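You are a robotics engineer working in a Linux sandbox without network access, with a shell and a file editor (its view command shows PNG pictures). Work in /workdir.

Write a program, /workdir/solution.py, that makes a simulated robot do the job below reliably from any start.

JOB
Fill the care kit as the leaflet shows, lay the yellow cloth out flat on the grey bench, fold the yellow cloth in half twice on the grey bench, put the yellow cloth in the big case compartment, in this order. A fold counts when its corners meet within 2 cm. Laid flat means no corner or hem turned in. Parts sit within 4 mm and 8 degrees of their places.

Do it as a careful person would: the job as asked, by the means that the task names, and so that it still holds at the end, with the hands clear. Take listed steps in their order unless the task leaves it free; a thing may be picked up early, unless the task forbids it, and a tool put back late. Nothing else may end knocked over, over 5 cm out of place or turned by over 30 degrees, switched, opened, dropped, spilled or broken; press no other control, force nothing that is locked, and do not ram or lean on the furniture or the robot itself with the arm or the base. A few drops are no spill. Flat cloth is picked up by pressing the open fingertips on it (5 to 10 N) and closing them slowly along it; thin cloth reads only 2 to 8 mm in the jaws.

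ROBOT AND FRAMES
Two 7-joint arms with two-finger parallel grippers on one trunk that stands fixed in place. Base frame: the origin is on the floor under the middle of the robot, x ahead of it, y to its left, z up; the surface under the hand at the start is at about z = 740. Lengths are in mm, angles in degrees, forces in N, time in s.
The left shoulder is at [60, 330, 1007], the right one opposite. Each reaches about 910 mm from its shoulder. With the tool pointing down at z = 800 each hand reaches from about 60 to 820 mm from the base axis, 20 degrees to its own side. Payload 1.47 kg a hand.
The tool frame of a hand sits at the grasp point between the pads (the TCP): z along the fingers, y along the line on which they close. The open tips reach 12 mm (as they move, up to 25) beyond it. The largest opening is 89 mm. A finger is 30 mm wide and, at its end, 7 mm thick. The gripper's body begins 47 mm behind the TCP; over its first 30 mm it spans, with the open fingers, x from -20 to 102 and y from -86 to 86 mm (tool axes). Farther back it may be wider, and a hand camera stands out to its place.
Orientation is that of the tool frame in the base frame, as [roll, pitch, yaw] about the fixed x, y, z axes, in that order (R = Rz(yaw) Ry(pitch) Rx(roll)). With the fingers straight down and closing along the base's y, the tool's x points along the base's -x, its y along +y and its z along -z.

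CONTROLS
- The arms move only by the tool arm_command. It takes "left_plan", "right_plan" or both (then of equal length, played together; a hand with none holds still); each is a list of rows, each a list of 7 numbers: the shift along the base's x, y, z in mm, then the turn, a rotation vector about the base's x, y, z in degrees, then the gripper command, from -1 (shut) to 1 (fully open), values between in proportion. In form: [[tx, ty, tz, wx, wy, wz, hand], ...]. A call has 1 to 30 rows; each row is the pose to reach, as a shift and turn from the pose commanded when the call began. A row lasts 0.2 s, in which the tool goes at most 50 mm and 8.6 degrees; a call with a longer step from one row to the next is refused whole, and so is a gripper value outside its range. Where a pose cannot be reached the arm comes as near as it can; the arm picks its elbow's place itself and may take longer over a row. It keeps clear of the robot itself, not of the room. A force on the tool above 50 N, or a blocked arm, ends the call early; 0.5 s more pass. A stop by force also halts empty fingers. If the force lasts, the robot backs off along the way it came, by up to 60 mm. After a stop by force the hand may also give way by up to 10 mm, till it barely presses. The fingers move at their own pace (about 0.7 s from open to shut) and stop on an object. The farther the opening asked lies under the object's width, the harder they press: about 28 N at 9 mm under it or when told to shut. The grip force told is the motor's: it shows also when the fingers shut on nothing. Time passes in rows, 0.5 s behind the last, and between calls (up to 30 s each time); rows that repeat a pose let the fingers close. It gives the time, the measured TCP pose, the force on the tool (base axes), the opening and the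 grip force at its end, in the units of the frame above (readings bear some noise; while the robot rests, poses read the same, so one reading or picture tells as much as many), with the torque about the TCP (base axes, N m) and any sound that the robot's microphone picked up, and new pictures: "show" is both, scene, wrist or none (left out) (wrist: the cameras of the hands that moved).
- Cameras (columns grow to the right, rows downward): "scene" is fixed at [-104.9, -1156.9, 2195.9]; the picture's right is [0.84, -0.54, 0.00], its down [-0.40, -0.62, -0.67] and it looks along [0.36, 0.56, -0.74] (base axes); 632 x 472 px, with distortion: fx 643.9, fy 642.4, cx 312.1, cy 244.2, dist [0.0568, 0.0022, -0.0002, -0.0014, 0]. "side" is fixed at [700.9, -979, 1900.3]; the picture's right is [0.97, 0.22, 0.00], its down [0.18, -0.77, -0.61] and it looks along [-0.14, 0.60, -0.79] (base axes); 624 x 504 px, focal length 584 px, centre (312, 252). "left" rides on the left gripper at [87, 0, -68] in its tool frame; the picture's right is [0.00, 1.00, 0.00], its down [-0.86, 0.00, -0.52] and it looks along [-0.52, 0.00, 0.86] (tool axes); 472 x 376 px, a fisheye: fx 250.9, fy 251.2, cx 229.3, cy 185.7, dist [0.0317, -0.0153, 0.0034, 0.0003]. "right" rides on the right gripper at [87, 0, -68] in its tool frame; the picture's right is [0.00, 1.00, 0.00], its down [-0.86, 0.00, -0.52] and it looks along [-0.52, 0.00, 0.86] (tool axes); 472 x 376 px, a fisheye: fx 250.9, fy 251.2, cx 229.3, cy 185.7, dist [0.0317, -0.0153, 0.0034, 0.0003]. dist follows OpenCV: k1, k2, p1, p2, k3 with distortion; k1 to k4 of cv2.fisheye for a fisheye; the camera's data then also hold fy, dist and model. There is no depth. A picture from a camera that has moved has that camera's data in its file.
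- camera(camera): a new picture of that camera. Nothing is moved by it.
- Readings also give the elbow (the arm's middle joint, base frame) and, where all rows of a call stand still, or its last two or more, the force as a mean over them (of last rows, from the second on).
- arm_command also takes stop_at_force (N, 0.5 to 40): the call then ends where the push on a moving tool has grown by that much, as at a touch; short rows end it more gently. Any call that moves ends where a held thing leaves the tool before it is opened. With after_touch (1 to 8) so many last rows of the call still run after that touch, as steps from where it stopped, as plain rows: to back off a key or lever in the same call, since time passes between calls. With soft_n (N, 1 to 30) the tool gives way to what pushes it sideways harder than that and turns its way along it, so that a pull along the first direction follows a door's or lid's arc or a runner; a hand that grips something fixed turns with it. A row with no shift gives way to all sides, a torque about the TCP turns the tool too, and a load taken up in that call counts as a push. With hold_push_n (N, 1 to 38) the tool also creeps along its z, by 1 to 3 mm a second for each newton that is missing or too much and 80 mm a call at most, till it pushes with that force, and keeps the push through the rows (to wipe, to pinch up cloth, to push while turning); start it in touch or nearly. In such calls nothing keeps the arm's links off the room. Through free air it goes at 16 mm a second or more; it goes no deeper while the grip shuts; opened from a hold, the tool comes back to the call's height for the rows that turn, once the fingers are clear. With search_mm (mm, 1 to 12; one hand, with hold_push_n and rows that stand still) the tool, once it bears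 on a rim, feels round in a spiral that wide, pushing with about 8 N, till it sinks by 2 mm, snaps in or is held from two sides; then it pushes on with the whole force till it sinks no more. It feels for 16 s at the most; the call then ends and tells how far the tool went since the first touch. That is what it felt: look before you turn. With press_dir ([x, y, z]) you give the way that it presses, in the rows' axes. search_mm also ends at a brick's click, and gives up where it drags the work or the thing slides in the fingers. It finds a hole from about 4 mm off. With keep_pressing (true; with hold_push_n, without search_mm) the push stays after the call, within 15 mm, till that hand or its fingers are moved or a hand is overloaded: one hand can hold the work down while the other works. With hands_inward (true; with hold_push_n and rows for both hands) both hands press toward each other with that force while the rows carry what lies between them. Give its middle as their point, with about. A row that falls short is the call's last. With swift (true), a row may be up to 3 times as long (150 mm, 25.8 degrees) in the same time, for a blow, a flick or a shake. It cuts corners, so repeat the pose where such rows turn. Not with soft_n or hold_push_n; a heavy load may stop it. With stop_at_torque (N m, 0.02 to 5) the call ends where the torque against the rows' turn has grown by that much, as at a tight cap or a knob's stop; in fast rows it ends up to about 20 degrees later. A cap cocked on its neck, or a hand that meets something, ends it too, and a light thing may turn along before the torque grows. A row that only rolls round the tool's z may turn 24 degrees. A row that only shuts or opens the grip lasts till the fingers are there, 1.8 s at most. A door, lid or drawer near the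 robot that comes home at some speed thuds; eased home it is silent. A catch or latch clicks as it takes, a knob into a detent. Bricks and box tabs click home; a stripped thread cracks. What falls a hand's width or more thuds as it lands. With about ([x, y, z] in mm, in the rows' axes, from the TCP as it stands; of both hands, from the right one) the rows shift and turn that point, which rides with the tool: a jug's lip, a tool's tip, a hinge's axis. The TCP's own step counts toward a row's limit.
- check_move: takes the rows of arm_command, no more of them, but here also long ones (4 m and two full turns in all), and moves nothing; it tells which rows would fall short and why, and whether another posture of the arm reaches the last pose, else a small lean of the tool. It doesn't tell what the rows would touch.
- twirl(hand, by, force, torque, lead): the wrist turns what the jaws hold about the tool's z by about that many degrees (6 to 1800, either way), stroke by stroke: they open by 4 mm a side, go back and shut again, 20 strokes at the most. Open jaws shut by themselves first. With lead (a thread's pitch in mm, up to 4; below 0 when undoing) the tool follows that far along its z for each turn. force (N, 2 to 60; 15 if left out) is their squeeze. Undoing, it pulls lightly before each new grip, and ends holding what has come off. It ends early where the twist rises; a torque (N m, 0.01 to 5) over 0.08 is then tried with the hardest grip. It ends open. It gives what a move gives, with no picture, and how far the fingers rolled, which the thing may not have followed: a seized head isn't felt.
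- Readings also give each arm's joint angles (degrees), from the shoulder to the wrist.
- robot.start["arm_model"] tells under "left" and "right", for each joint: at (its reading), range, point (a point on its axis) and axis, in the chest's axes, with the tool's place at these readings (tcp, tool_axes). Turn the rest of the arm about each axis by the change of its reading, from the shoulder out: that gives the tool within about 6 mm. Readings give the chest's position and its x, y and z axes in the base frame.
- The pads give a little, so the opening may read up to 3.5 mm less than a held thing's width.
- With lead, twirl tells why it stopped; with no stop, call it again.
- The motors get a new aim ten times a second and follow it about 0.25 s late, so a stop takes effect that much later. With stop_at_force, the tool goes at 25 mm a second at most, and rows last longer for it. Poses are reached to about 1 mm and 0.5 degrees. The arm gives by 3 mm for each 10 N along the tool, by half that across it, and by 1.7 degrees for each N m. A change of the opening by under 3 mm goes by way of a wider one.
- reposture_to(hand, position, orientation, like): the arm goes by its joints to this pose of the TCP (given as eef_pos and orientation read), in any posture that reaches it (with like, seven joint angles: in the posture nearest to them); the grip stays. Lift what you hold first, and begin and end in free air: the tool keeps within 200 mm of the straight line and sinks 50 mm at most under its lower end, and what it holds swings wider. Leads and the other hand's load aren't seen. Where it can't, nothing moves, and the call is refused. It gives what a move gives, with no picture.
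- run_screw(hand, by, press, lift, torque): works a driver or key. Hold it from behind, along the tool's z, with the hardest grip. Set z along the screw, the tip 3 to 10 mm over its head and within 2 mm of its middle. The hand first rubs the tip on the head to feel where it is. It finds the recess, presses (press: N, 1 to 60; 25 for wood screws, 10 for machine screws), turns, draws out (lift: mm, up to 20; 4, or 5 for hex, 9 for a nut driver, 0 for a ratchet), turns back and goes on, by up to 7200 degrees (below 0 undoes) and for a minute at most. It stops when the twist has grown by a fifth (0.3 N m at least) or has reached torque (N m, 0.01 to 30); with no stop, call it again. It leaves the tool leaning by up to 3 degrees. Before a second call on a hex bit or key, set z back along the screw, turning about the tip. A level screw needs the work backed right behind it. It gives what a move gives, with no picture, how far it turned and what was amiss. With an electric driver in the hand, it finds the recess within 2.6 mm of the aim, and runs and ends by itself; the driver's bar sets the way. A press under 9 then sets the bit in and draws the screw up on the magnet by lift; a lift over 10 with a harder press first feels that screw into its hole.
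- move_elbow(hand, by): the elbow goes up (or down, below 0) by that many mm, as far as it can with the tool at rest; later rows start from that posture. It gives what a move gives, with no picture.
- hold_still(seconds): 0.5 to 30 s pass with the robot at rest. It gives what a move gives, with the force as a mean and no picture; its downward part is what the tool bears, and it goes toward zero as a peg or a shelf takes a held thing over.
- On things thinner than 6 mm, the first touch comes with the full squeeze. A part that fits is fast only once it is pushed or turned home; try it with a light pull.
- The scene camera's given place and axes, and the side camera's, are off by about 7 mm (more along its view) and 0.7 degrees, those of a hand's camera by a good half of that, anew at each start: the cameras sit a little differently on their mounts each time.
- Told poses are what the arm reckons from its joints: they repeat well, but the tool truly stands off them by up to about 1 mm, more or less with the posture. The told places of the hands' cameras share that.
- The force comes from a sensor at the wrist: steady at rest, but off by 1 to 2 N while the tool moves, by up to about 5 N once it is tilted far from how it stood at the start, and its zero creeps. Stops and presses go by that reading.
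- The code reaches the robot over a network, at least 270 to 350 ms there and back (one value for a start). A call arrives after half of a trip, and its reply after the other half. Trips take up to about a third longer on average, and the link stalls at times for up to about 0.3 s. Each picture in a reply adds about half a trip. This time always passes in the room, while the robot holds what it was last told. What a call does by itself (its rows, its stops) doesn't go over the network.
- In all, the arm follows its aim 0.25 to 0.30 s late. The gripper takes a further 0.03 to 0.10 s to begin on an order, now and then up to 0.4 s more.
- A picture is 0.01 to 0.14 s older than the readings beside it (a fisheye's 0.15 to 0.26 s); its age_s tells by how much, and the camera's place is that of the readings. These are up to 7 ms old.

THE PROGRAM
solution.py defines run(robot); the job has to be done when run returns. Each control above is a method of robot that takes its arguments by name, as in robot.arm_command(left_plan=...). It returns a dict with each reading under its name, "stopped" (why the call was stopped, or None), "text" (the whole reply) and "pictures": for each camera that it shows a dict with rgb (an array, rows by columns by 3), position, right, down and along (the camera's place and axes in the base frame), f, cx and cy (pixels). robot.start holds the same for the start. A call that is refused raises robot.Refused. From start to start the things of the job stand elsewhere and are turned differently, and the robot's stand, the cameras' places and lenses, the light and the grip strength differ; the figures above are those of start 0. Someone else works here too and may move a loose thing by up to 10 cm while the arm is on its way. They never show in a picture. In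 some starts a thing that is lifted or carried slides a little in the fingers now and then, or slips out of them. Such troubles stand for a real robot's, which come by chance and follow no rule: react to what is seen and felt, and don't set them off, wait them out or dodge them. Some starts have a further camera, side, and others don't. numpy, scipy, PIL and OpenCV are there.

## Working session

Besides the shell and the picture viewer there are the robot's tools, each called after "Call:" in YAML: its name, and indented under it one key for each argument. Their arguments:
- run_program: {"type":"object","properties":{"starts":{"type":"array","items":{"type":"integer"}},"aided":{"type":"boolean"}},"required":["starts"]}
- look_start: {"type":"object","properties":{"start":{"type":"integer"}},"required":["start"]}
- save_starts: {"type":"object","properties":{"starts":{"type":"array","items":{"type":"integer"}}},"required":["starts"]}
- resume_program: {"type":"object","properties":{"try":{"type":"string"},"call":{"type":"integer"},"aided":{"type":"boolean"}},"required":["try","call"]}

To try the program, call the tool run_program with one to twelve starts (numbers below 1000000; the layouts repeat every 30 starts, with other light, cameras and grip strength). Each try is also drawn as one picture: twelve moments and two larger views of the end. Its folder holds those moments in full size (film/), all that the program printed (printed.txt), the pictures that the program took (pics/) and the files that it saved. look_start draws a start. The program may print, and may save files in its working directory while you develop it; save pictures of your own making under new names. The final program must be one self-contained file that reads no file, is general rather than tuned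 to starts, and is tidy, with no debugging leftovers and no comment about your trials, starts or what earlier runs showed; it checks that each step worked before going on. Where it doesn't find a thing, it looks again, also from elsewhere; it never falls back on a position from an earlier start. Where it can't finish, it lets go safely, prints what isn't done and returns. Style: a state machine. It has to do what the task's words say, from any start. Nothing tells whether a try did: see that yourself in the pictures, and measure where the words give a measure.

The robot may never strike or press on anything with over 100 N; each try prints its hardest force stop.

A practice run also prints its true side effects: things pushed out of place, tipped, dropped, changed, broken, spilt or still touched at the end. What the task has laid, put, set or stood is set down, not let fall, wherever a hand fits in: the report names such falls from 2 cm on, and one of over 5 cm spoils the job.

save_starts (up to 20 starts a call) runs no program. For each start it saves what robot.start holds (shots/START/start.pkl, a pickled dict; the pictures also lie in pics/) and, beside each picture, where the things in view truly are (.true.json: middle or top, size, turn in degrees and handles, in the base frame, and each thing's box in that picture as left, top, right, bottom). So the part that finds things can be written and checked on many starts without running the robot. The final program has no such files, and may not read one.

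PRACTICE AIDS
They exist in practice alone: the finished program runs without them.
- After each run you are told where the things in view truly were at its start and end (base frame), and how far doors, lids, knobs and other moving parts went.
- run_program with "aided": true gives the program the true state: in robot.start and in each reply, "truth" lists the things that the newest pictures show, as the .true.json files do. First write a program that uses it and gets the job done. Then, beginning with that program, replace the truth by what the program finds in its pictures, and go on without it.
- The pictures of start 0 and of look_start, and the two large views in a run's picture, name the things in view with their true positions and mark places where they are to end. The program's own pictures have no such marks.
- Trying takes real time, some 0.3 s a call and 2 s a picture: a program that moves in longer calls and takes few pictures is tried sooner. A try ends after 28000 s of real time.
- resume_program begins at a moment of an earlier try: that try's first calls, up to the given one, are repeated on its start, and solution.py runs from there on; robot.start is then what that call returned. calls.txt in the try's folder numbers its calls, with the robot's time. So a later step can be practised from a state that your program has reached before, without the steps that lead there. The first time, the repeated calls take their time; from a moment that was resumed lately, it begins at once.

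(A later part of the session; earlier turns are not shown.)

View /workdir/v/a.png

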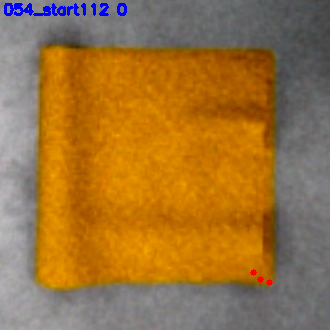

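```bash
cd /workdir; sed -n '/def fold_again/,/return self.judge_cloth/p' src/i_cloth.py; sed -n '/def recover(self)/,/return self.find_cloth/p' src/i_cloth.py; ls runs | tail -4
```

```text
    def fold_again(self):
        """Takes the overhanging end and brings it over, in an arc, on to the other end."""
        middle, along, length, _ = self.cloth.frame(LEFTWARD)
        end, other_end = middle + along * (SIDE - length / 2), middle - along * length / 2
        first = self.scoop(end[0] - along[0] * (end[1] - self.brink) - 5)
        last = vec(other_end + along * (end[1] - first[1] + 22) - [7, 0], BENCH_Z + 11, -50)
        landing = last + vec(30 * along, 2, 0)
        arc = np.radians(np.linspace(15, 180, 12))
        stations = first + np.outer((1 - np.cos(arc)) / 2, landing - first) + np.outer(np.sin(arc), [0, 0, 115, 0])
        stations[:, 3] = np.interp(arc, [0, np.pi], [first[3], last[3]])
        self.lead(*stations[:6], step=22)
        self.lead(*stations[6:], last, step=15, wait=1)
        self.let_slip([0, -35, 8], [0, -45, 60])
        self.goal, self.folds, self.open_end = other_end + along * SIDE / 4, 2, -along
        return self.judge_cloth
    def recover(self):
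        """Lays down what is still held, brings the hands clear and looks anew."""
        if self.zone is None:
            return self.recover_kit()
        arms = self.arms
        if arms.place("left")[2] < BENCH_Z + 60 and arms.place("left")[1] > self.brink - 20 and arms.tool("left")[1, 2] < -0.5:
            arms.set_fingers({"left": 80})
            arms.move(left=[(arms.place("left") + away, None) for away in ([0, 0, -20], [0, 70, -20], [0, 70, 100])], step=20)
        holding = [hand for hand in HANDS if self.holds_cloth(hand)]
        if holding:
            places = {hand: vec(arms.place(hand)[:2], max(arms.place(hand)[2], BENCH_Z + 220)) for hand in holding}
            arms.move(**{hand: [(places[hand], None)] for hand in holding}, step=25)
            if len(holding) == 1:
                arms.settle(*holding)
            shift = self.zone + [0, -110 * (holding == ["right"])] - np.mean(list(places.values()), 0)[:2]
            arms.move(**{hand: [Pose(vec(places[hand][:2] + 0.8 * shift, BENCH_Z + 200), down(arms.present_pose(hand)[3]))] for hand in holding}, step=25)
            arms.move(**{hand: [(vec(arms.place(hand)[:2] + 0.2 * shift, BENCH_Z + 30), None)] for hand in holding}, step=25)
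            self.unpinch(holding)
        arms.move(**{hand: [(vec(arms.place(hand)[:2], max(arms.place(hand)[2], BENCH_Z + 140)), None)] for hand in HANDS})
        return self.find_cloth
051_start99
052_start112
053_start112
054_start112
```

```bash
cd /workdir; for f in runs/05[01]_start*/log.txt; do echo -n "${f:5:12} "; grep -E "see_cloth f[12]|> check_case" $f | sed -E 's/.*(f[12]|check_case).*rag ([0-9.]+) clip ([0-9.]+).*/\1:\2,\3/' | cut -c1-60 | tr '\n' ' '; echo; done; grep -B1 -A1 "see_cloth f0" runs/051_start93/log.txt | tail -8 | cut -c1-260; grep -A8 "STATE check_case" runs/051_start116/log.txt | cut -c1-220; cat dev/spy.py | head -50
```

```text
050_start60/ 
050_start61/ f1:3.0,3.1 f1:2.9,2.6 f2:3.3,3.9 f2:4.3,3.5 f2:4.3,6.5 
050_start64/ f1:3.6,3.5 f1:4.7,2.5 f2:3.6,3.8 f2:3.6,3.2 f2:3.5,5.0 
050_start66/ f1:3.9,3.5 f1:4.0,4.8 f2:3.8,9.0 f2:3.3,7.5 f2:2.8,6.2 
050_start67/ f1:3.1,3.2 f1:4.2,3.1 f2:5.1,11.7 f2:5.9,8.8 f2:7.3,8.9 
050_start69/ 
050_start71/ f1:4.0,6.4 f1:6.7,8.3 f2:3.8,6.1 f2:8.5,5.1 f2:3.6,4.7 
050_start72/ f1:2.8,3.2 f1:2.8,3.1 f2:3.3,4.2 f2:3.6,3.7 f2:3.2,6.1 
050_start75/ f1:4.0,3.2 f1:2.7,3.0 f2:3.3,14.0 f2:6.3,8.1 f2:8.0,8.6 
050_start76/ f1:4.2,3.6 f1:3.2,5.3 f2:3.9,7.5 f2:4.1,7.6 f2:4.0,5.2 
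050_start79/ f1:2.8,2.6 f1:2.9,2.8 f2:3.1,5.6 f2:3.4,5.0 f2:4.3,5.7 
050_start80/ f1:3.8,2.4 f1:3.1,2.4 f2:3.2,13.7 f2:4.4,9.2 f2:4.4,7.7 f2:6.4,3.3 
051_start101 f1:3.3,3.2 f1:4.3,4.5 f2:3.7,3.2 f2:4.2,4.4 f2:1.8,4.8 
051_start105 f1:3.3,5.0 f1:4.0,2.9 f2:4.5,12.9 f2:8.1,7.2 f2:9.3,8.2 
051_start110 f1:2.7,2.4 f1:4.2,1.6 f2:2.9,10.9 f2:3.6,8.2 f2:8.6,7.3 
051_start112 f1:5.3,3.5 f1:3.8,1.9 f2:3.7,20.6 f1:2.3,2.7 f1:3.2,3.2 f2:3.4,2.7 f2:4.1,2.2 f2:4.5,3.8 
051_start114 f1:2.8,4.2 f1:75.8,4.3 f1:38.2,7.2 
051_start116 f1:3.6,2.2 f1:5.2,1.6 f2:8.1,10.0 f2:8.2,15.7 f2:6.2,13.6 
051_start117 
051_start92/ f1:3.8,4.1 f1:2.8,3.3 f2:3.2,14.5 f2:4.1,12.5 f2:7.3,7.0 
051_start93/ f1:2.5,4.5 f1:3.4,6.8 f2:2.7,3.9 f2:4.8,5.4 f2:2.5,6.0 
051_start96/ f1:3.2,4.6 f1:3.2,3.0 
051_start98/ 
051_start99/ 
--
  #82 [None r2] camera left shot23 
   > see_cloth f0 cover 0.96 whole True len [304, 312, 307, 306] rag 14.0 clip 18.0 quad [[317, 37], [619, 14], [636, 325], [329, 342]] h [0, 0, 0, 5] tips (636,324,742):0.81 (619,17,742):0.68 (337,338,747):0.34 (342,31,753):0.12
        TRUE 0.98 z768 [[335, 344, 756], [637, 328, 741], [620, 15, 741], [333, 35, 741]] GAPS  cpu0.1
--
  #88 [None r2] camera left shot25 
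   > see_cloth f0 cover 0.97 whole True len [308, 312, 304, 306] rag 4.4 clip 4.7 quad [[312, 36], [619, 14], [636, 325], [332, 342]] h [0, 0, 0, 5] tips (312,36,742):0.90 (635,323,742):0.80 (619,16,742):0.77 (337,338,747):0.35
        TRUE 0.99 z756 [[335, 344, 756], [637, 328, 741], [620, 15, 741], [308, 34, 741]] GAPS  cpu0.1
STATE check_case
  #151 [414.8 r7] arm_com   L [399.1, 490.3, 999.6] y-160 j7 -0 w35.6 F[0.4, -0.6, 0.2] 
  #152 [419.6 r6] arm_com   R [380.4, -180.5, 949.0] y150 j7 69 w88.8 F[-0.4, 0.1, 0.1] 
  #153 [None r2] camera right shot38 
  #154 [422.2 r3] arm_com   R [469.4, -179.4, 948.8] y150 j7 63 w88.8 F[-0.4, 0.0, -0.1] 
  #155 [None r2] camera right shot39 
   > check_case f2 cover 0.25 whole True len [161, 154, 159, 156] rag 6.2 clip 13.6 quad [[363, -264], [524, -267], [525, -113], [366, -107]] h [12, 9, 0, 0] tips (363,-122,764):0.90 (522,-113,764):0.85 (362,-261,776):0.
        TRUE 0.26 z779 [[518, -115, 758], [510, -113, 759], [524, -111, 759], [517, -123, 757]] GAPS 03:8 12:14 01:8 23:14 02:7 13:12 cpu0.1
STATE finish
import functools, traceback
_run = run; _print = print
def print(*a): log('PRINT', *a)
def _spy(cls, name, after=None):
    f = getattr(cls, name)
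    @functools.wraps(f)
    def g(self, *a, **k):
        t = time.process_time()
        if not a and not k: log('STATE', name)
        r = f(self, *a, **k)
        if after: log('   >', name, after(self, r, *a), f'cpu{time.process_time()-t:.1f}')
        return r
    setattr(cls, name, g)
def _pp(p): return f'{p.place.round(1)} t{angle_between(p.axes[:, 2], UP):.0f}'
def _tr(name):
    t = TRUTH.get(name); return f"TRUE {t['centre']} t{t['tilt']}" if t else ''
def _mv(s, r):
    m = s.move
    return m and f'{m.part.name} {getattr(s.carry_on, "__name__", 0)} grip {m.grip.place.round(0)} pitch {angle_between(m.grip.axes[:, 2], -UP):.0f} open {m.opening:.0f} from {_pp(m.start)} {np.round(vec(*yaw_and_lean((m.start @ m.grip).axes)))} to {m.goal.place.round()} {np.round(vec(*yaw_and_lean((m.goal @ m.grip).axes)))}'
_AFTER = dict(choose_move=_mv, find_case=lambda s, r: f'{s.case.place.round(1)} {bearing(s.case.axes[:, 0]):.2f} {s.cameras["right"].mount.round(2)} ' + _tr('care kit case'),
    find_parts=lambda s, r: [f'{p.name} {_pp(q)} {_tr(p.name)}' for p, q in s.loose.items()],
    see_load=lambda s, r, v: f'{s.in_hand[1].place.round(1)} planned {s.move.grip.inverse().place.round(1)} {_pp(v.hand_pose @ s.in_hand[1])} {_tr(s.move.part.name)}',
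    sits_right=lambda s, r, p, v: f'{p.name} {r} {_pp(s.case @ p.seat())} {_tr(p.name)}')
def _ct(s=None):
    t = TRUTH.get('yellow cloth')
    if not t: return ''
    c = np.array(t['own_corners']); g = ' '.join(f'{i}{j}:{int(norm(c[i] - c[j]))}' for i, j in ((0, 3), (1, 2), (0, 1), (2, 3), (0, 2), (1, 3)) if norm(c[i] - c[j]) < 60)
    return f"TRUE {t['lies_open']} z{t['top_z']:.0f} {c.astype(int).tolist()} GAPS {g}"
def _sc(s, c, *a):
    if not c: return 'NONE ' + _ct()
    return (f'f{s.folds} cover {c.cover:.2f} whole {c.whole} len {c.lengths.round().astype(int).tolist()} rag {c.ragged:.1f} clip {c.clips.max():.1f} quad {c.corners.round().astype(int).tolist()} h {c.heights.round().astype(int).tolist()} tips '
            + ' '.join(f'({t.place[0]:.0f},{t.place[1]:.0f},{t.place[2]:.0f}):{t.merit:.2f}' for t in c.tips[:5]) + '\n        ' + _ct())
_AFTER.update(check_case=lambda s, r: _sc(s, s.cloth), see_cloth=_sc, measure_bench=lambda s, r: f"front {s.front:.1f} brink {s.brink:.1f} zone {s.zone.round()} case {s.case.place.round(1)} mount {s.cameras['left'].mount.round(3).tolist()}",
              pinch=lambda s, r, spots, *a: [(h, spots[h].place[:2].round().tolist(), s.arms.opening(h)) for h in spots], scoop=lambda s, r, *a: (r.round(1), s.arms.opening('left')))
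for _c in ClothStates.__mro__[:-1]:
    for _n, _f in list(vars(_c).items()):
        if callable(_f) and (_n in _AFTER or (_f.__code__.co_argcount == 1 and _n not in ('standing', '__init__', 'fold_x', 'clear_case', 'clear_bench', 'view_case') and (_f.__doc__ or _c is not Worker) and _n not in getattr(_c, '_quiet', ()))): _spy(_c, _n, _AFTER.get(_n))
_fit = fit_to_edges
def fit_to_edges(thing, pose, views, *a, **k):
    r = _fit(thing, pose, views, *a, **k)
    if len(views) == 1: log('     fit', getattr(thing, 'name', 'case'), (r[0].place - pose.place).round(1), turn_vector(r[0].axes @ pose.axes.T).round(1), f'share {r[1]:.2f}', f'trust {thing.trust(r[0], views, r[1]):.2f}' if hasattr(thing, 'trust') else '')
    return r
def run(robot):
    try: _run(Spy(robot))
    except Exception: print('CRASH', traceback.format_exc())
    finally: dump(); log('CPU', time.process_time())
```

```bash
cd /workdir; ls; cat mk; wc -l src/*.py; cat src/z_run.py
```

```text
dev
mk
mkx
pics
runs
shots
solution.py
src
start0
v
#!/bin/sh
# ./mk [dev files to insert before the run loop]
extra=""; for n in "$@"; do extra="$extra dev/$n.py"; done
cat src/[a-y]_*.py dev/log.py $extra src/z_run.py dev/spy.py > solution.py
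   116 src/a_geometry.py
   185 src/b_motion.py
   205 src/c_vision.py
   290 src/d_things.py
   135 src/e_grips.py
   213 src/f_cloth.py
    93 src/g_worker.py
   304 src/h_kit.py
   560 src/i_cloth.py
    16 src/z_run.py
  2117 total


# ------------------------------------------------------------ the state machine

def run(robot):
    job = ClothStates(robot)
    state, visits, troubles = job.get_ready, Counter(), Counter()
    while state and visits[state.__name__] < 40 and max(troubles.values(), default=0) < 8:
        visits[state.__name__] += 1
        try:
            state = state()
        except (Trouble, ValueError, cv2.error) as trouble:
            print(f"{state.__name__}: {trouble}")
            troubles[str(trouble)] += 1
            state = job.recover
    job.finish()
```

```bash
cd /workdir; cat src/i_cloth.py
```

```text
# ------------------------------------------------------ ways of handling cloth

SIDE_OF = {"left": 1, "right": -1}
AHEAD, LEFTWARD = vec(1, 0), vec(0, 1)
PINCH = 40.0


def overhead(x, y):
    return eye((x, y - 45, BENCH_Z), 270, 430, 20)


def abreast(middle, half, across, yaws, lean=(0.0, 0.0)):
    """The poses of two shut hands whose fingertips lie to both sides of a middle, on a line with that bearing."""
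    return {hand: behind_tips(Pose(vec(middle) + vec(toward(across), 0) * half * side, down(yaws[hand], lean)))
            for hand, side in SIDE_OF.items()}


def wheeled(poses, middle, yaws):
    """The way on which two shut hands come abreast round a new middle and to these yaws, keeping their distance."""
    left, right = (poses[hand]([0, 0, tip_reach(0)]) for hand in HANDS)
    before = {hand: yaw_and_lean(poses[hand].axes)[0] for hand in HANDS}
    across = bearing(left - right)
    return [abreast((left + right) / 2 * (1 - f) + f * vec(middle), norm(left - right) / 2, across + f * wrap(90 - across),
                    {hand: before[hand] + f * wrap(yaws[hand] - before[hand]) for hand in HANDS}) for f in np.linspace(0, 1, 5)]


def legs(way):
    return {hand: [poses[hand] for poses in way] for hand in way[0]}


class ClothWorker(KitStates):
    """The ways of seeing, pressing, pinching and carrying the cloth that its states share."""

    def __init__(self, robot):
        super().__init__(robot)
        self.cloth = self.rooms = self.front = self.brink = self.zone = self.plan = self.goal = self.open_end = None
        self.folds, self.sights, self.tried = 0, [], []
        self.was_flat = self.stowed = False
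        self.relays = self.sweeps = self.scrapes = 0

    def outline(self, view, z):
        on_bench = lambda place: self.front - 80 < place[0] < self.front + 850 and self.brink - 1350 < place[1] < self.brink + 80
        view.hide(self.leaflet(Leaflet.CORNERS))
        self.hide_parts(view, self.case)
        return Outline(view, z, on_bench)

    def see_cloth(self, place):
        """Measures the cloth from two places over it; None if it is not near that place."""
        self.arms.asked["left"], cloth, z = FULLY_OPEN, None, BENCH_Z + (2, 4, 7)[self.folds]
        for _ in range(3):
            y = place[1]
            x = next((x for x in np.arange(max(place[0] + 60, 450), 430, -20) if self.reaches("left", overhead(x, y))), 450)
            poses = sorted([overhead(x, y), overhead(x - 150, y)], key=lambda pose: norm(pose.place - self.arms.place("left")))
            outlines = [self.outline(view, z) for view in self.look("left", poses)]
            if len(outlines) < 2 or not all(outline.area for outline in outlines):
                break
            cloth = Cloth(*outlines)
            if norm(cloth.middle - place) < (90 if cloth.whole else 15):
                break
            place = cloth.middle
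        for hand in HANDS:
            self.arms.settle(hand)
        return cloth

    def reaches(self, hand, pose):
        return 22 < self.arms.model[hand].twist(*pose) < 338 and self.rooms[hand].reaches(pose)

    def fits(self, hand, tips, opening):
        """Whether a hand can come down with its fingertips to that pose."""
        room, pose = self.rooms[hand], behind_tips(tips, opening)
        clear = room.snug.clearance(pose(hand_points(opening)[1])).min() > 8
        return clear and self.reaches(hand, pose) and self.reaches(hand, pose.raised(80))

    def ways_onto(self, hand, place, direction, opening, turns=(0, 180, -12, 12, 168, 192)):
        """The fingertip poses, the best first, in which a hand can stand astride a line through that place."""
        spots = [Pose(vec(place, BENCH_Z), down(bearing(direction) + more)) for more in turns]
        return [spot for spot in spots if self.fits(hand, spot, opening)]

    def way_in(self, spots, opening):
        """How two hands come over their spots: they turn their wrists while they are far apart."""
        x, y, _ = np.mean([spot.place for spot in spots.values()], 0)
        wide = {hand: Pose([min(x, 520), y + 175 * SIDE_OF[hand], BENCH_Z + 170], spots[hand].axes) for hand in HANDS}
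        return wide, {hand: behind_tips(spots[hand], opening).raised(80) for hand in HANDS}

    def fit_together(self, spots, opening):
        wide, over = self.way_in(spots, opening)
        way = [[Pose(wide[hand].place * (1 - f) + over[hand].place * f, over[hand].axes) for hand in HANDS] for f in (0.5, 0.75, 1)]
        return (all(self.reaches(hand, wide[hand]) for hand in HANDS) and
                all(gap_between(left, opening, right, opening) > 12 for left, right in way))

    def can_go(self, way):
        """Whether two shut hands can go a way together without meeting or winding a wrist right round."""
        for hand, poses in legs(way).items():
            twists = [self.arms.model[hand].twist(*pose) for pose in poses]
            if abs(np.diff(twists)).max() > 180 or not all(self.reaches(hand, pose) for pose in poses):
                return False
        return all(gap_between(poses["left"], 0, poses["right"], 0) > 8 for poses in way)

    def come_down(self, spots, opening, check=False):
        """Sets the fingertips of one hand or both just over their spots. With check, it first makes sure
        from close by that the cloth lies as it was seen."""
        arms = self.arms
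        for hand in spots:
            arms.asked[hand] = opening
        if len(spots) == 2:
            wide, over = self.way_in(spots, opening)
            arms.go(**{hand: [(wide[hand].place, None), wide[hand], over[hand]] for hand in HANDS})
        else:
            for hand, spot in spots.items():
                self.travel(hand, behind_tips(spot, opening).raised(80))
        if check:
            view = self.view("left")
            view.hide(arms.pose("right")(np.vstack(hand_points(opening))))
            if self.cloth.strays_from(self.outline(view, self.cloth.z)) > 5:
                raise Trouble("the cloth is no longer where it was seen")
        arms.go(**{hand: [behind_tips(spot, opening).raised(25)] for hand, spot in spots.items()})
        arms.go(**{hand: [behind_tips(spot, opening).raised(3)] for hand, spot in spots.items()}, step=11)

    def lift(self, hands, by):
        self.arms.move(**{hand: [self.arms.pose(hand).raised(by)] for hand in hands}, step=12)

    def holds_cloth(self, hand):
        return self.arms.asked[hand] == 0 and self.arms.opening(hand) > 0.9

    def pinch(self, spots, force, check=False):
        """Picks the cloth up at these spots."""
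        self.come_down(spots, PINCH, check)
        self.press(spots, force, 0)
        self.lift(spots, 22)
        empty = [hand for hand in spots if not self.holds_cloth(hand)]
        if empty:
            self.tried += [spots[hand].place[:2] for hand in empty]
            self.arms.go(**{hand: [self.arms.pose(hand).raised(-14)] for hand in spots}, step=12)
            self.unpinch(list(spots))
            raise Trouble(f"the {empty[0]} hand did not get hold of the cloth")

    def unpinch(self, hands, shift=(0.0, 0.0)):
        """Opens the fingers on the bench, which spreads what they held."""
        self.press(hands, 4, 50, {hand: vec(shift) for hand in hands})
        self.lift(hands, 40)

    def slide(self, place, yaw, opening, shift, spin):
        """Pushes the folded cloth along under the left hand's fingertips."""
        self.come_down({"left": Pose(vec(place, self.cloth.z - 3), down(yaw))}, opening, check=True)
        self.press(["left"], 4, opening, {"left": shift}, spin, pace=15)
        self.lift(["left"], 45)

    def lead(self, *stations, **options):
        """Takes the left hand's shut fingertips through stations: a place and a lean toward the right."""
        self.arms.go(left=[behind_tips(Pose(station[:3], down(180, -LEFTWARD * station[3]))) for station in stations], **options)

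    def move_upper_finger(self, openings):
        """Takes the leaning left hand through these openings while its lower fingertip stays where it is."""
        arms, tool, first, rows = self.arms, self.arms.tool("left"), self.arms.opening("left"), []
        for arms.asked["left"] in openings:
            wider, longer = arms.asked["left"] - first, tip_reach(arms.asked["left"]) - tip_reach(first)
            rows.append([*map(float, tool @ [0, np.sign(tool[2, 1]) * wider / 2, -longer]), 0, 0, 0, arms.grip_value("left")])
        arms.call("arm_command", left_plan=rows)

    def let_slip(self, *shifts):
        """Opens the leaning left hand and draws it out from under the cloth's end."""
        self.arms.set_fingers({"left": self.arms.opening("left") + 7})
        self.move_upper_finger([*np.linspace(self.arms.asked["left"], 36, 5)[1:], 36])
        self.arms.go(left=[(self.arms.place("left") + shift, None) for shift in shifts], step=10)

    def scoop(self, x):
        """Takes the end of the cloth that hangs over the bench's left edge between the fingers; returns the
        fingertips' station."""
        arms, tool = self.arms, down(180, -LEFTWARD * 55)

        def lower_tip_at(out, up):
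            return behind_tips(Pose(vec(x, self.brink + out, BENCH_Z + up) + tool[:, 1] * np.sign(tool[2, 1]) * 40, tool), 80)

        arms.asked["left"] = 80.0
        arms.go(left=[lower_tip_at(64, 130)])
        arms.settle("left")
        arms.go(left=[lower_tip_at(64, -20)])
        for out in (5.5, 8.5, 11.5):
            arms.go(left=[lower_tip_at(60, -43), lower_tip_at(out + 12, -43)], step=14)
            if not arms.move(left=[lower_tip_at(out, -43), lower_tip_at(out, 0)], step=5, stop_at_force=8):
                break
        else:
            raise Trouble("the lower finger does not get past the bench's edge")
        self.move_upper_finger([70, 60, 50, 40, 30, 20, 10, 0, 0, 0, 0])
        if not self.holds_cloth("left"):
            raise Trouble("the fingers did not close on the cloth's end")
        return vec(arms.pose("left")([0, 0, tip_reach(0)]), 55)

    def clear_case(self):
        """Takes the right hand out of the way of a left hand that comes over the case."""
        self.arms.go(right=[(vec(self.arms.place("right")[:2], 1000), None), (vec(330, self.case.place[1] - 310, 1000), None)])

    def clear_bench(self):
        """Takes the left hand out of the way of a right hand that works over the case and beside it."""
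        self.travel("left", Pose(vec(400, self.zone[1] + 320, 1000), down(200)))

    def rest_right_hand(self, y=40):
        place = self.arms.place("right")
        rest = vec(400, self.board.place[1] + y, 1000)
        if norm(place - rest) > 10:
            self.arms.go(right=[(vec(place[0], place[1] - 60, max(place[2], BENCH_Z + 150)), None), (rest, None)])


# ----------------------------------------------------------- states: the cloth

class ClothStates(ClothWorker):
    """Each state does one step and returns the next state; judge_cloth checks what came of it."""

    def measure_bench(self):
        """Learns from the case how the left camera sits, finds the bench's front and left edges,
        and chooses where the cloth is to be laid out."""
        self.arms.asked["left"] = FULLY_OPEN
        self.clear_case()
        self.rooms = {hand: self.room(hand) for hand in HANDS}
        sights = [eye(self.case([0, y, 0]), yaw, height, slant) for y, yaw, height, slant in
                  ((20, 270, 230, 45), (60, 230, 300, 40), (60, 255, 200, 52), (110, 250, 280, 50), (150, 225, 220, 55))]
        views = self.look("left", [sight for sight in sights if self.reaches("left", sight)][:3])
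        for view in views:
            self.hide_parts(view, self.case)
        if not views or fit_to_edges(Case(), self.case, views, near(self.case, 0.5, 0.05), (10, 5, 3, 2), remount=True)[1] < 0.5:
            raise Trouble("the left camera does not see the case")
        place = vec(420, self.case.place[1] + 690)
        for _ in range(3):
            view, = self.look("left", [overhead(*place)])
            to_front, to_brink = bench_end(view, place + [30, -50], -AHEAD), bench_end(view, place - [0, 100], LEFTWARD)
            if to_front and to_brink and 200 < to_brink < 280:
                self.front, self.brink = place[0] + 30 - to_front, place[1] - 100 + to_brink
                self.zone = self.choose_zone()
                return self.find_cloth
            place[1] += to_brink - 240 if to_brink else 150
        raise Trouble("the bench's edges are not in sight")

    def choose_zone(self):
        """The place for the middle of the laid cloth: beside the board, with its corners in reach of both hands."""
        for y, x in product(self.board.place[1] + [420, 400, 380], np.arange(np.clip(self.front + 246, 466, 526), self.front + 165, -8)):
            if self.fits("right", Pose([x + 154, y - 145, BENCH_Z], down(135)), 50):
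                break
        return vec(x, y)

    def find_cloth(self):
        for y in (self.zone[1] + 130, self.brink - 150, self.zone[1] - 200, self.zone[1] - 450):
            self.rest_right_hand(min(40, y - self.board.place[1] - 330))
            self.cloth = self.see_cloth(vec(520, y))
            if self.cloth:
                return self.choose_step
        raise Trouble("the cloth is not in sight")

    def judge_cloth(self):
        """Looks at the cloth where the last step should have left it."""
        self.rest_right_hand()
        self.cloth = self.see_cloth(self.goal)
        return self.choose_step if self.cloth else self.find_cloth

    def choose_step(self):
        """Goes on if the cloth's outline shows that the steps so far have worked, else back to laying it out."""
        cloth = self.cloth
        unseen = 25 * (cloth.points[:, 1].max() > self.brink - 5)
        if cloth.middle[1] < self.board.place[1] + 230:
            return self.check_case if self.folds == 2 else self.retrieve_cloth
        if self.folds == 2 and cloth.measures(SIDE / 2, SIDE / 2, unseen):
            return self.turn_packet
        if self.folds and cloth.measures(SIDE, SIDE / 2, unseen):
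            self.folds = 1
            return self.slide_strip
        self.folds, self.was_flat = 0, cloth.lies_flat()
        return self.choose_flattening

    def choose_flattening(self):
        """Sees to the corners of a cloth that lies nearly flat, smooths it while that helps, or lays it out anew."""
        cloth = self.cloth
        turned_in = cloth.is_taut(20) and cloth.clips.max() > TURNED_IN
        if (turned_in and not self.sweeps) or (self.was_flat and cloth.is_curled() and self.sweeps < 3):
            return self.sweep_corner
        if turned_in and self.sights and self.scrapes < 6:
            return self.scrape_corner
        if self.was_flat or (cloth.is_taut() and self.relays > 5):
            return self.fold_once
        self.sights.append(cloth)
        gains = len(self.sights) < 3 or cloth.cover > self.sights[-3].cover + 0.02 or (len(self.sights) < 5 and cloth.cover > 0.93)
        if cloth.is_spread() and gains and sum(sight.is_taut() for sight in self.sights) < 2:
< truncated lines 283-319 >
    def gather_cloth(self):
        """With no corners to take, has some outer part of the cloth drawn out."""
        for direction in map(toward, self.random.uniform(0, 360, 20)):
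            place = self.cloth.points[np.argmax(self.cloth.points @ direction)]
            self.plan = self.plan_fetch(Tip(place, -np.array([direction] * 2), np.zeros(1), 0, 0), self.zone + 150 * direction)
            if self.plan:
                return self.fetch_corner
        raise Trouble("no part of the cloth can be taken")

    def fetch_corner(self):
        """Draws a corner along the bench with the left hand, to where it can be taken for laying out."""
        spot, shift, outward = self.plan
        self.pinch({"left": spot}, 7)
        self.arms.go(left=[(vec(spot.place[:2] + shift, BENCH_Z + z), None) for z in (35, 29)], step=25)
        self.unpinch(["left"], 15 * outward)
        self.goal, self.sights, self.tried = self.cloth.middle + shift / 2, [], []
        return self.judge_cloth

    def lay_out(self):
        """Takes two corners, pulls the hem between them straight, lets the cloth hang below it and draws it out
        over the bench, with the same side up as before."""
        arms, (spots, way, yaws, lead), (x, y) = self.arms, self.plan, self.zone
        self.tried += [spot.place[:2] for spot in spots.values()]
        self.pinch(spots, 7)
        arms.go(**legs(way), step=30, wait=1)
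        arms.move(**legs([abreast(vec(430, y + 30, BENCH_Z + 110), 200, 90, yaws)]), step=5, stop_at_force=1.5)
        half = (arms.place("left")[1] - arms.place("right")[1]) / 2 - 3
        y, end = y + max(half - 140, 0), max(x + 95 * lead, 450 + 105 * lead, self.front + 95)
        lean = 35 * AHEAD * (lead < 0)
        for share in (1, 0.85, 0.7, 0.55):
            stations = [abreast(vec(end - lead * share * back, y, BENCH_Z + up), half, 90, yaws, lean * (back > 0))
                        for back, up in ((320, 315), (310, 285), (255, 240), (0, 32), (0, 4))]
            if all(self.rooms[hand].reaches(stations[0][hand]) for hand in HANDS):
                break
        arms.go(**legs([abreast(vec(400, y, BENCH_Z + 330), half, 90, yaws), stations[0]]), step=35, wait=3)
        arms.go(**legs(stations[1:4]), step=28, wait=1)
        arms.go(**legs(stations[4:]), step=7)
        self.unpinch(HANDS, 40 * lead * AHEAD)
        self.goal, self.sights, self.sweeps = vec(end - 95 * lead, y), [], 0
        self.tried = [arms.place(hand)[:2] for hand in HANDS]
        return self.judge_cloth

    def smooth_cloth(self):
        """Strokes the two corners that lie most too close together out to where a flat cloth has them."""
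        corners = self.cloth.outermost()
        middle = corners.mean(0)
        first = bearing(sum(toward(bearing(corner - middle) - 90 * k) for k, corner in enumerate(corners)))
        first += np.clip(wrap(45 - first, 90), -3, 3)
        outwards = np.array([toward(first + 90 * k) for k in range(4)])
        aims = middle + np.clip(self.zone - middle, -10, 10) + outwards * (SIDE + 6) / np.sqrt(2)
        lacks = {(a, b): (norm(aims[a] - aims[b]) - norm(corners[a] - corners[b])) * self.random.uniform(0.7, 1)
                 for a, b in permutations(range(4), 2) if unit(corners[a] - corners[b])[1] > 0.4}
        for pair in sorted(lacks, key=lacks.get, reverse=True):
            ways = [self.ways_onto(hand, corners[k] - 25 * outwards[k], -outwards[k], 24, (0, 180, -25, 25)) for hand, k in zip(HANDS, pair)]
            for spots in (dict(zip(HANDS, both)) for both in product(*ways)):
                if self.fit_together(spots, 50):
                    self.come_down(spots, 24)
                    self.press(HANDS, 3, 50, {hand: aims[k] - corners[k] for hand, k in zip(HANDS, pair)})
                    self.lift(HANDS, 40)
                    self.goal = middle
                    return self.judge_cloth
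        return self.choose_corners

    def sweep_corner(self):
        """Passes the fingertips outward just above a corner, which lays it down if it is turned up or over."""
        corner, outward, short = self.cloth.worst_corner()
        self.sweeps += 1
        ways = [(hand, way) for hand in HANDS for way in self.ways_onto(hand, corner + 20 * outward, left_of(outward), 0, (0, 180, 90, 270))]
        for hand, way in ways[:1]:
            if hand == "right":
                self.clear_bench()
            stations = [behind_tips(Pose(vec(corner - back * outward, BENCH_Z + up), way.axes))
                        for back, up in ((2 * short + 34, 16), (2 * short + 16, 3.5), (-22, 3.5), (-30, 45))]
            self.arms.asked[hand] = 0.0
            self.travel(hand, stations[0].raised(40))
            self.arms.go(**{hand: stations}, step=8)
        self.goal = self.cloth.middle
        return self.judge_cloth

    def scrape_corner(self):
        """Draws a corner that is turned under over the bench's left edge, which catches it and turns it out,
        and presses the crease flat."""
        corner, outward, short = self.cloth.worst_corner()
        self.scrapes += 1
        for spot in self.ways_onto("left", corner - (2 * short + 45) * outward, left_of(outward), PINCH, (0, 180, -20, 20, 160, 200)):
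            axes = turn(UP * (90 - bearing(outward))) @ spot.axes
            way = [behind_tips(Pose([self.fold_x() + 90, self.brink + out, BENCH_Z + up], axes))
                   for out, up in ((-60, short + 75), (30, short + 60), (30, 6), (-70 - short, 6))]
            if all(self.reaches("left", pose) for pose in way):
                self.pinch({"left": spot}, 7)
                self.arms.go(left=[behind_tips(spot).raised(short + 75), *way[:2]], step=30)
                self.arms.go(left=way[2:], step=7)
                self.unpinch(["left"], -30 * LEFTWARD)
                self.come_down({"left": Pose([self.fold_x() + 90, self.brink - 45, BENCH_Z], down(270))}, 4)
                self.press(["left"], 4, 30)
                self.lift(["left"], 40)
                self.goal, self.sights, self.tried = vec(self.zone[0], self.brink - 230), [], []
                return self.judge_cloth
        return self.choose_corners

    def fold_x(self, more=0):
        """How far ahead the folded cloth is to lie: clear of the bench's front edge, and in reach at its left edge."""
        return min(max(self.front + 98, 350) + more, 1090 - self.brink)

    def fold_once(self):
        """Lifts the cloth by its middle line, so that its halves hang together, and lays them down.
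        They meet the bench on the move, so that both hems trail."""
        arms, (middle, across, length, _) = self.arms, self.cloth.frame(LEFTWARD)
        yaws = {"left": 270, "right": 90}
        spots = {hand: Pose(vec(middle + side * across * (length / 2 - 18), BENCH_Z), down(yaws[hand] + bearing(across) - 90))
                 for hand, side in SIDE_OF.items()}
        if not all(self.fits(hand, spots[hand], PINCH) for hand in HANDS):
            return self.choose_corners
        self.pinch(spots, 5, check=True)
        x, y = self.fold_x() + 110, self.zone[1]
        stations = [(-250, 162, 10), (-215, 153, 10), (-175, 140, 10), *np.linspace((-135, 126, 12), (-45, 26, 20), 7),
                    *np.linspace((-30, 19, 22), (0, 5.5, 25), 3)]
        way = [abreast((x + ahead, y, BENCH_Z + up), length / 2 - 18, 90, yaws, -AHEAD * lean) for ahead, up, lean in stations]
        arms.go(**{hand: [(vec(arms.place(hand)[:2], BENCH_Z + 190), None)] for hand in HANDS}, step=25)
        arms.go(**legs(wheeled({hand: arms.pose(hand) for hand in HANDS}, vec(x - 195, y, BENCH_Z + 165), yaws) + way[:1]), step=30, wait=4)
        arms.go(**legs(way[1:]), wait=1)
        arms.set_fingers({hand: 16 for hand in HANDS})
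        arms.move(**{hand: [arms.pose(hand) @ Pose([0, 0, -40])] for hand in HANDS}, step=12)
        self.goal, self.folds = vec(x - 75, y), 1
        return self.judge_cloth

    def slide_strip(self):
        """Slides the once folded cloth till one end hangs over the bench's left edge."""
        middle, along, length, _ = self.cloth.frame(self.cloth.long_way(LEFTWARD))
        end, aim, askew = middle + along * (SIDE - length / 2), vec(self.fold_x(32), self.brink + 29), wrap(90 - bearing(along))
        if (abs(aim - end) < [15, 8]).all() and abs(askew) < 4:
            return self.fold_again
        self.slide(end - 52 * along, 270 - askew, 80, aim - 52 * LEFTWARD - end + 52 * along, askew)
        self.goal = aim - [0, SIDE / 2]
        return self.judge_cloth

    def fold_again(self):
        """Takes the overhanging end and brings it over, in an arc, on to the other end."""
        middle, along, length, _ = self.cloth.frame(LEFTWARD)
        end, other_end = middle + along * (SIDE - length / 2), middle - along * length / 2
        first = self.scoop(end[0] - along[0] * (end[1] - self.brink) - 5)
        last = vec(other_end + along * (end[1] - first[1] + 22) - [7, 0], BENCH_Z + 11, -50)
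        landing = last + vec(30 * along, 2, 0)
        arc = np.radians(np.linspace(15, 180, 12))
        stations = first + np.outer((1 - np.cos(arc)) / 2, landing - first) + np.outer(np.sin(arc), [0, 0, 115, 0])
        stations[:, 3] = np.interp(arc, [0, np.pi], [first[3], last[3]])
        self.lead(*stations[:6], step=22)
        self.lead(*stations[6:], last, step=15, wait=1)
        self.let_slip([0, -35, 8], [0, -45, 60])
        self.goal, self.folds, self.open_end = other_end + along * SIDE / 4, 2, -along
        return self.judge_cloth

    def turn_packet(self):
        """Turns the twice folded cloth on the bench till the end with its four hems hangs over the edge."""
        middle, self.open_end, length, _ = self.cloth.frame(self.open_end)
        middle = middle + self.open_end * (SIDE / 2 - length) / 2
        aim, spin = vec(self.fold_x(), self.brink + 32 - SIDE / 4), wrap(-bearing(self.open_end)) + 90
        if (abs(aim - middle) < [20, 7]).all() and abs(spin) < 8:
            return self.carry_packet
        self.slide(middle, 270 - spin, 70, aim - middle, spin)
        self.goal, self.open_end = aim, LEFTWARD
        return self.judge_cloth

    def carry_packet(self):
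        """Takes the folded cloth by its hems, lets it hang into the big compartment and lays it down there."""
        middle = self.cloth.frame(LEFTWARD)[0]
        if not self.refit_case(self.view_case(90)):
            self.zone = None
            return self.find_case
        self.clear_case()
        aside = min(18, 450 - middle[0])
        x, y, z, lean = self.scoop(middle[0] + aside)
        self.lead((x, y - 14, z + 60, lean), (x, y - 64, z + 160, lean), step=20, wait=2)
        stations = [vec(self.case([aside, y, z]), lean) for y, z, lean in
                    ((240, 148, 55), (-10, 143, 55), (-24, 115, 55), (-12, 90, 55), (81, 18, 42), (107, -4, 32), (109, -12, 28))]
        self.lead(*stations[:2], step=35, wait=4)
        self.lead(*stations[2:], step=12, wait=1)
        self.let_slip([0, 22, 22], [0, 35, 80])
        return self.check_case

    def check_case(self):
        """Looks whether the cloth lies folded in the big compartment."""
        self.clear_bench()
        self.arms.asked["right"] = FULLY_OPEN
        views = self.look("right", [eye(self.case([x, 63, -20]), 150, 270, 20) for x in (-50, 40)])
        outlines = [self.outline(view, BENCH_Z + 24) for view in views]
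        if len(outlines) < 2 or not all(outline.area for outline in outlines):
            return self.find_cloth
        self.cloth = Cloth(*outlines)
        spread = self.case.own(np.insert(self.cloth.points, 2, 0, axis=1))[:, :2] - Case.COMPARTMENT
        self.stowed = abs(spread).max() < 110 and self.cloth.measures(SIDE / 2, SIDE / 2, 15)
        return None if self.stowed else self.retrieve_cloth

    def retrieve_cloth(self):
        """Brings a cloth that lies badly in the case, or on the board, back to the free bench."""
        middle, ground = self.cloth.middle, self.rooms["right"].ground
        around = ground.widened(34)
        self.clear_bench()
        for share, point, yaw in product((0, 0.35, 0.7), self.cloth.points[::150], (180, 135, 90)):
            place = vec(middle + share * (point - middle), 0)
            spot = Pose(place + UP * (4 - ground.clearance(place)), down(yaw))
            if around.clearance(spot.place) > 2 and self.fits("right", spot, PINCH):
                self.pinch({"right": spot}, 7)
                self.folds, self.sights, self.goal = 0, [], self.zone - [0, 60]
                self.arms.go(right=[(vec(place[:2], BENCH_Z + 300), None), (vec(450, self.zone[1] + 20, BENCH_Z + 260), None),
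                                    (vec(450, self.zone[1] + 50, BENCH_Z + 32), None)], step=25)
                self.unpinch(["right"])
                return self.judge_cloth
        raise Trouble("the cloth cannot be taken from where it lies")

    def recover(self):
        """Lays down what is still held, brings the hands clear and looks anew."""
        if self.zone is None:
            return self.recover_kit()
        arms = self.arms
        if arms.place("left")[2] < BENCH_Z + 60 and arms.place("left")[1] > self.brink - 20 and arms.tool("left")[1, 2] < -0.5:
            arms.set_fingers({"left": 80})
            arms.move(left=[(arms.place("left") + away, None) for away in ([0, 0, -20], [0, 70, -20], [0, 70, 100])], step=20)
        holding = [hand for hand in HANDS if self.holds_cloth(hand)]
        if holding:
            places = {hand: vec(arms.place(hand)[:2], max(arms.place(hand)[2], BENCH_Z + 220)) for hand in holding}
            arms.move(**{hand: [(places[hand], None)] for hand in holding}, step=25)
            if len(holding) == 1:
                arms.settle(*holding)
            shift = self.zone + [0, -110 * (holding == ["right"])] - np.mean(list(places.values()), 0)[:2]
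            arms.move(**{hand: [Pose(vec(places[hand][:2] + 0.8 * shift, BENCH_Z + 200), down(arms.present_pose(hand)[3]))] for hand in holding}, step=25)
            arms.move(**{hand: [(vec(arms.place(hand)[:2] + 0.2 * shift, BENCH_Z + 30), None)] for hand in holding}, step=25)
            self.unpinch(holding)
        arms.move(**{hand: [(vec(arms.place(hand)[:2], max(arms.place(hand)[2], BENCH_Z + 140)), None)] for hand in HANDS})
        return self.find_cloth

    def finish(self):
        """Lets go safely of whatever is still held, and tells what is left undone."""
        if not self.stowed:
            with suppress(Trouble):
                self.recover()
        steps = {f"seating the {part.name}": part in self.seated for part in PARTS}
        steps.update({"laying the cloth out flat": self.was_flat, "folding the cloth twice": self.folds == 2,
                      "putting the cloth in the big compartment": self.stowed})
        undone = [step for step, done in steps.items() if not done]
        print("Not done: " + ", ".join(undone) + "." if undone else "The job is done.")
```

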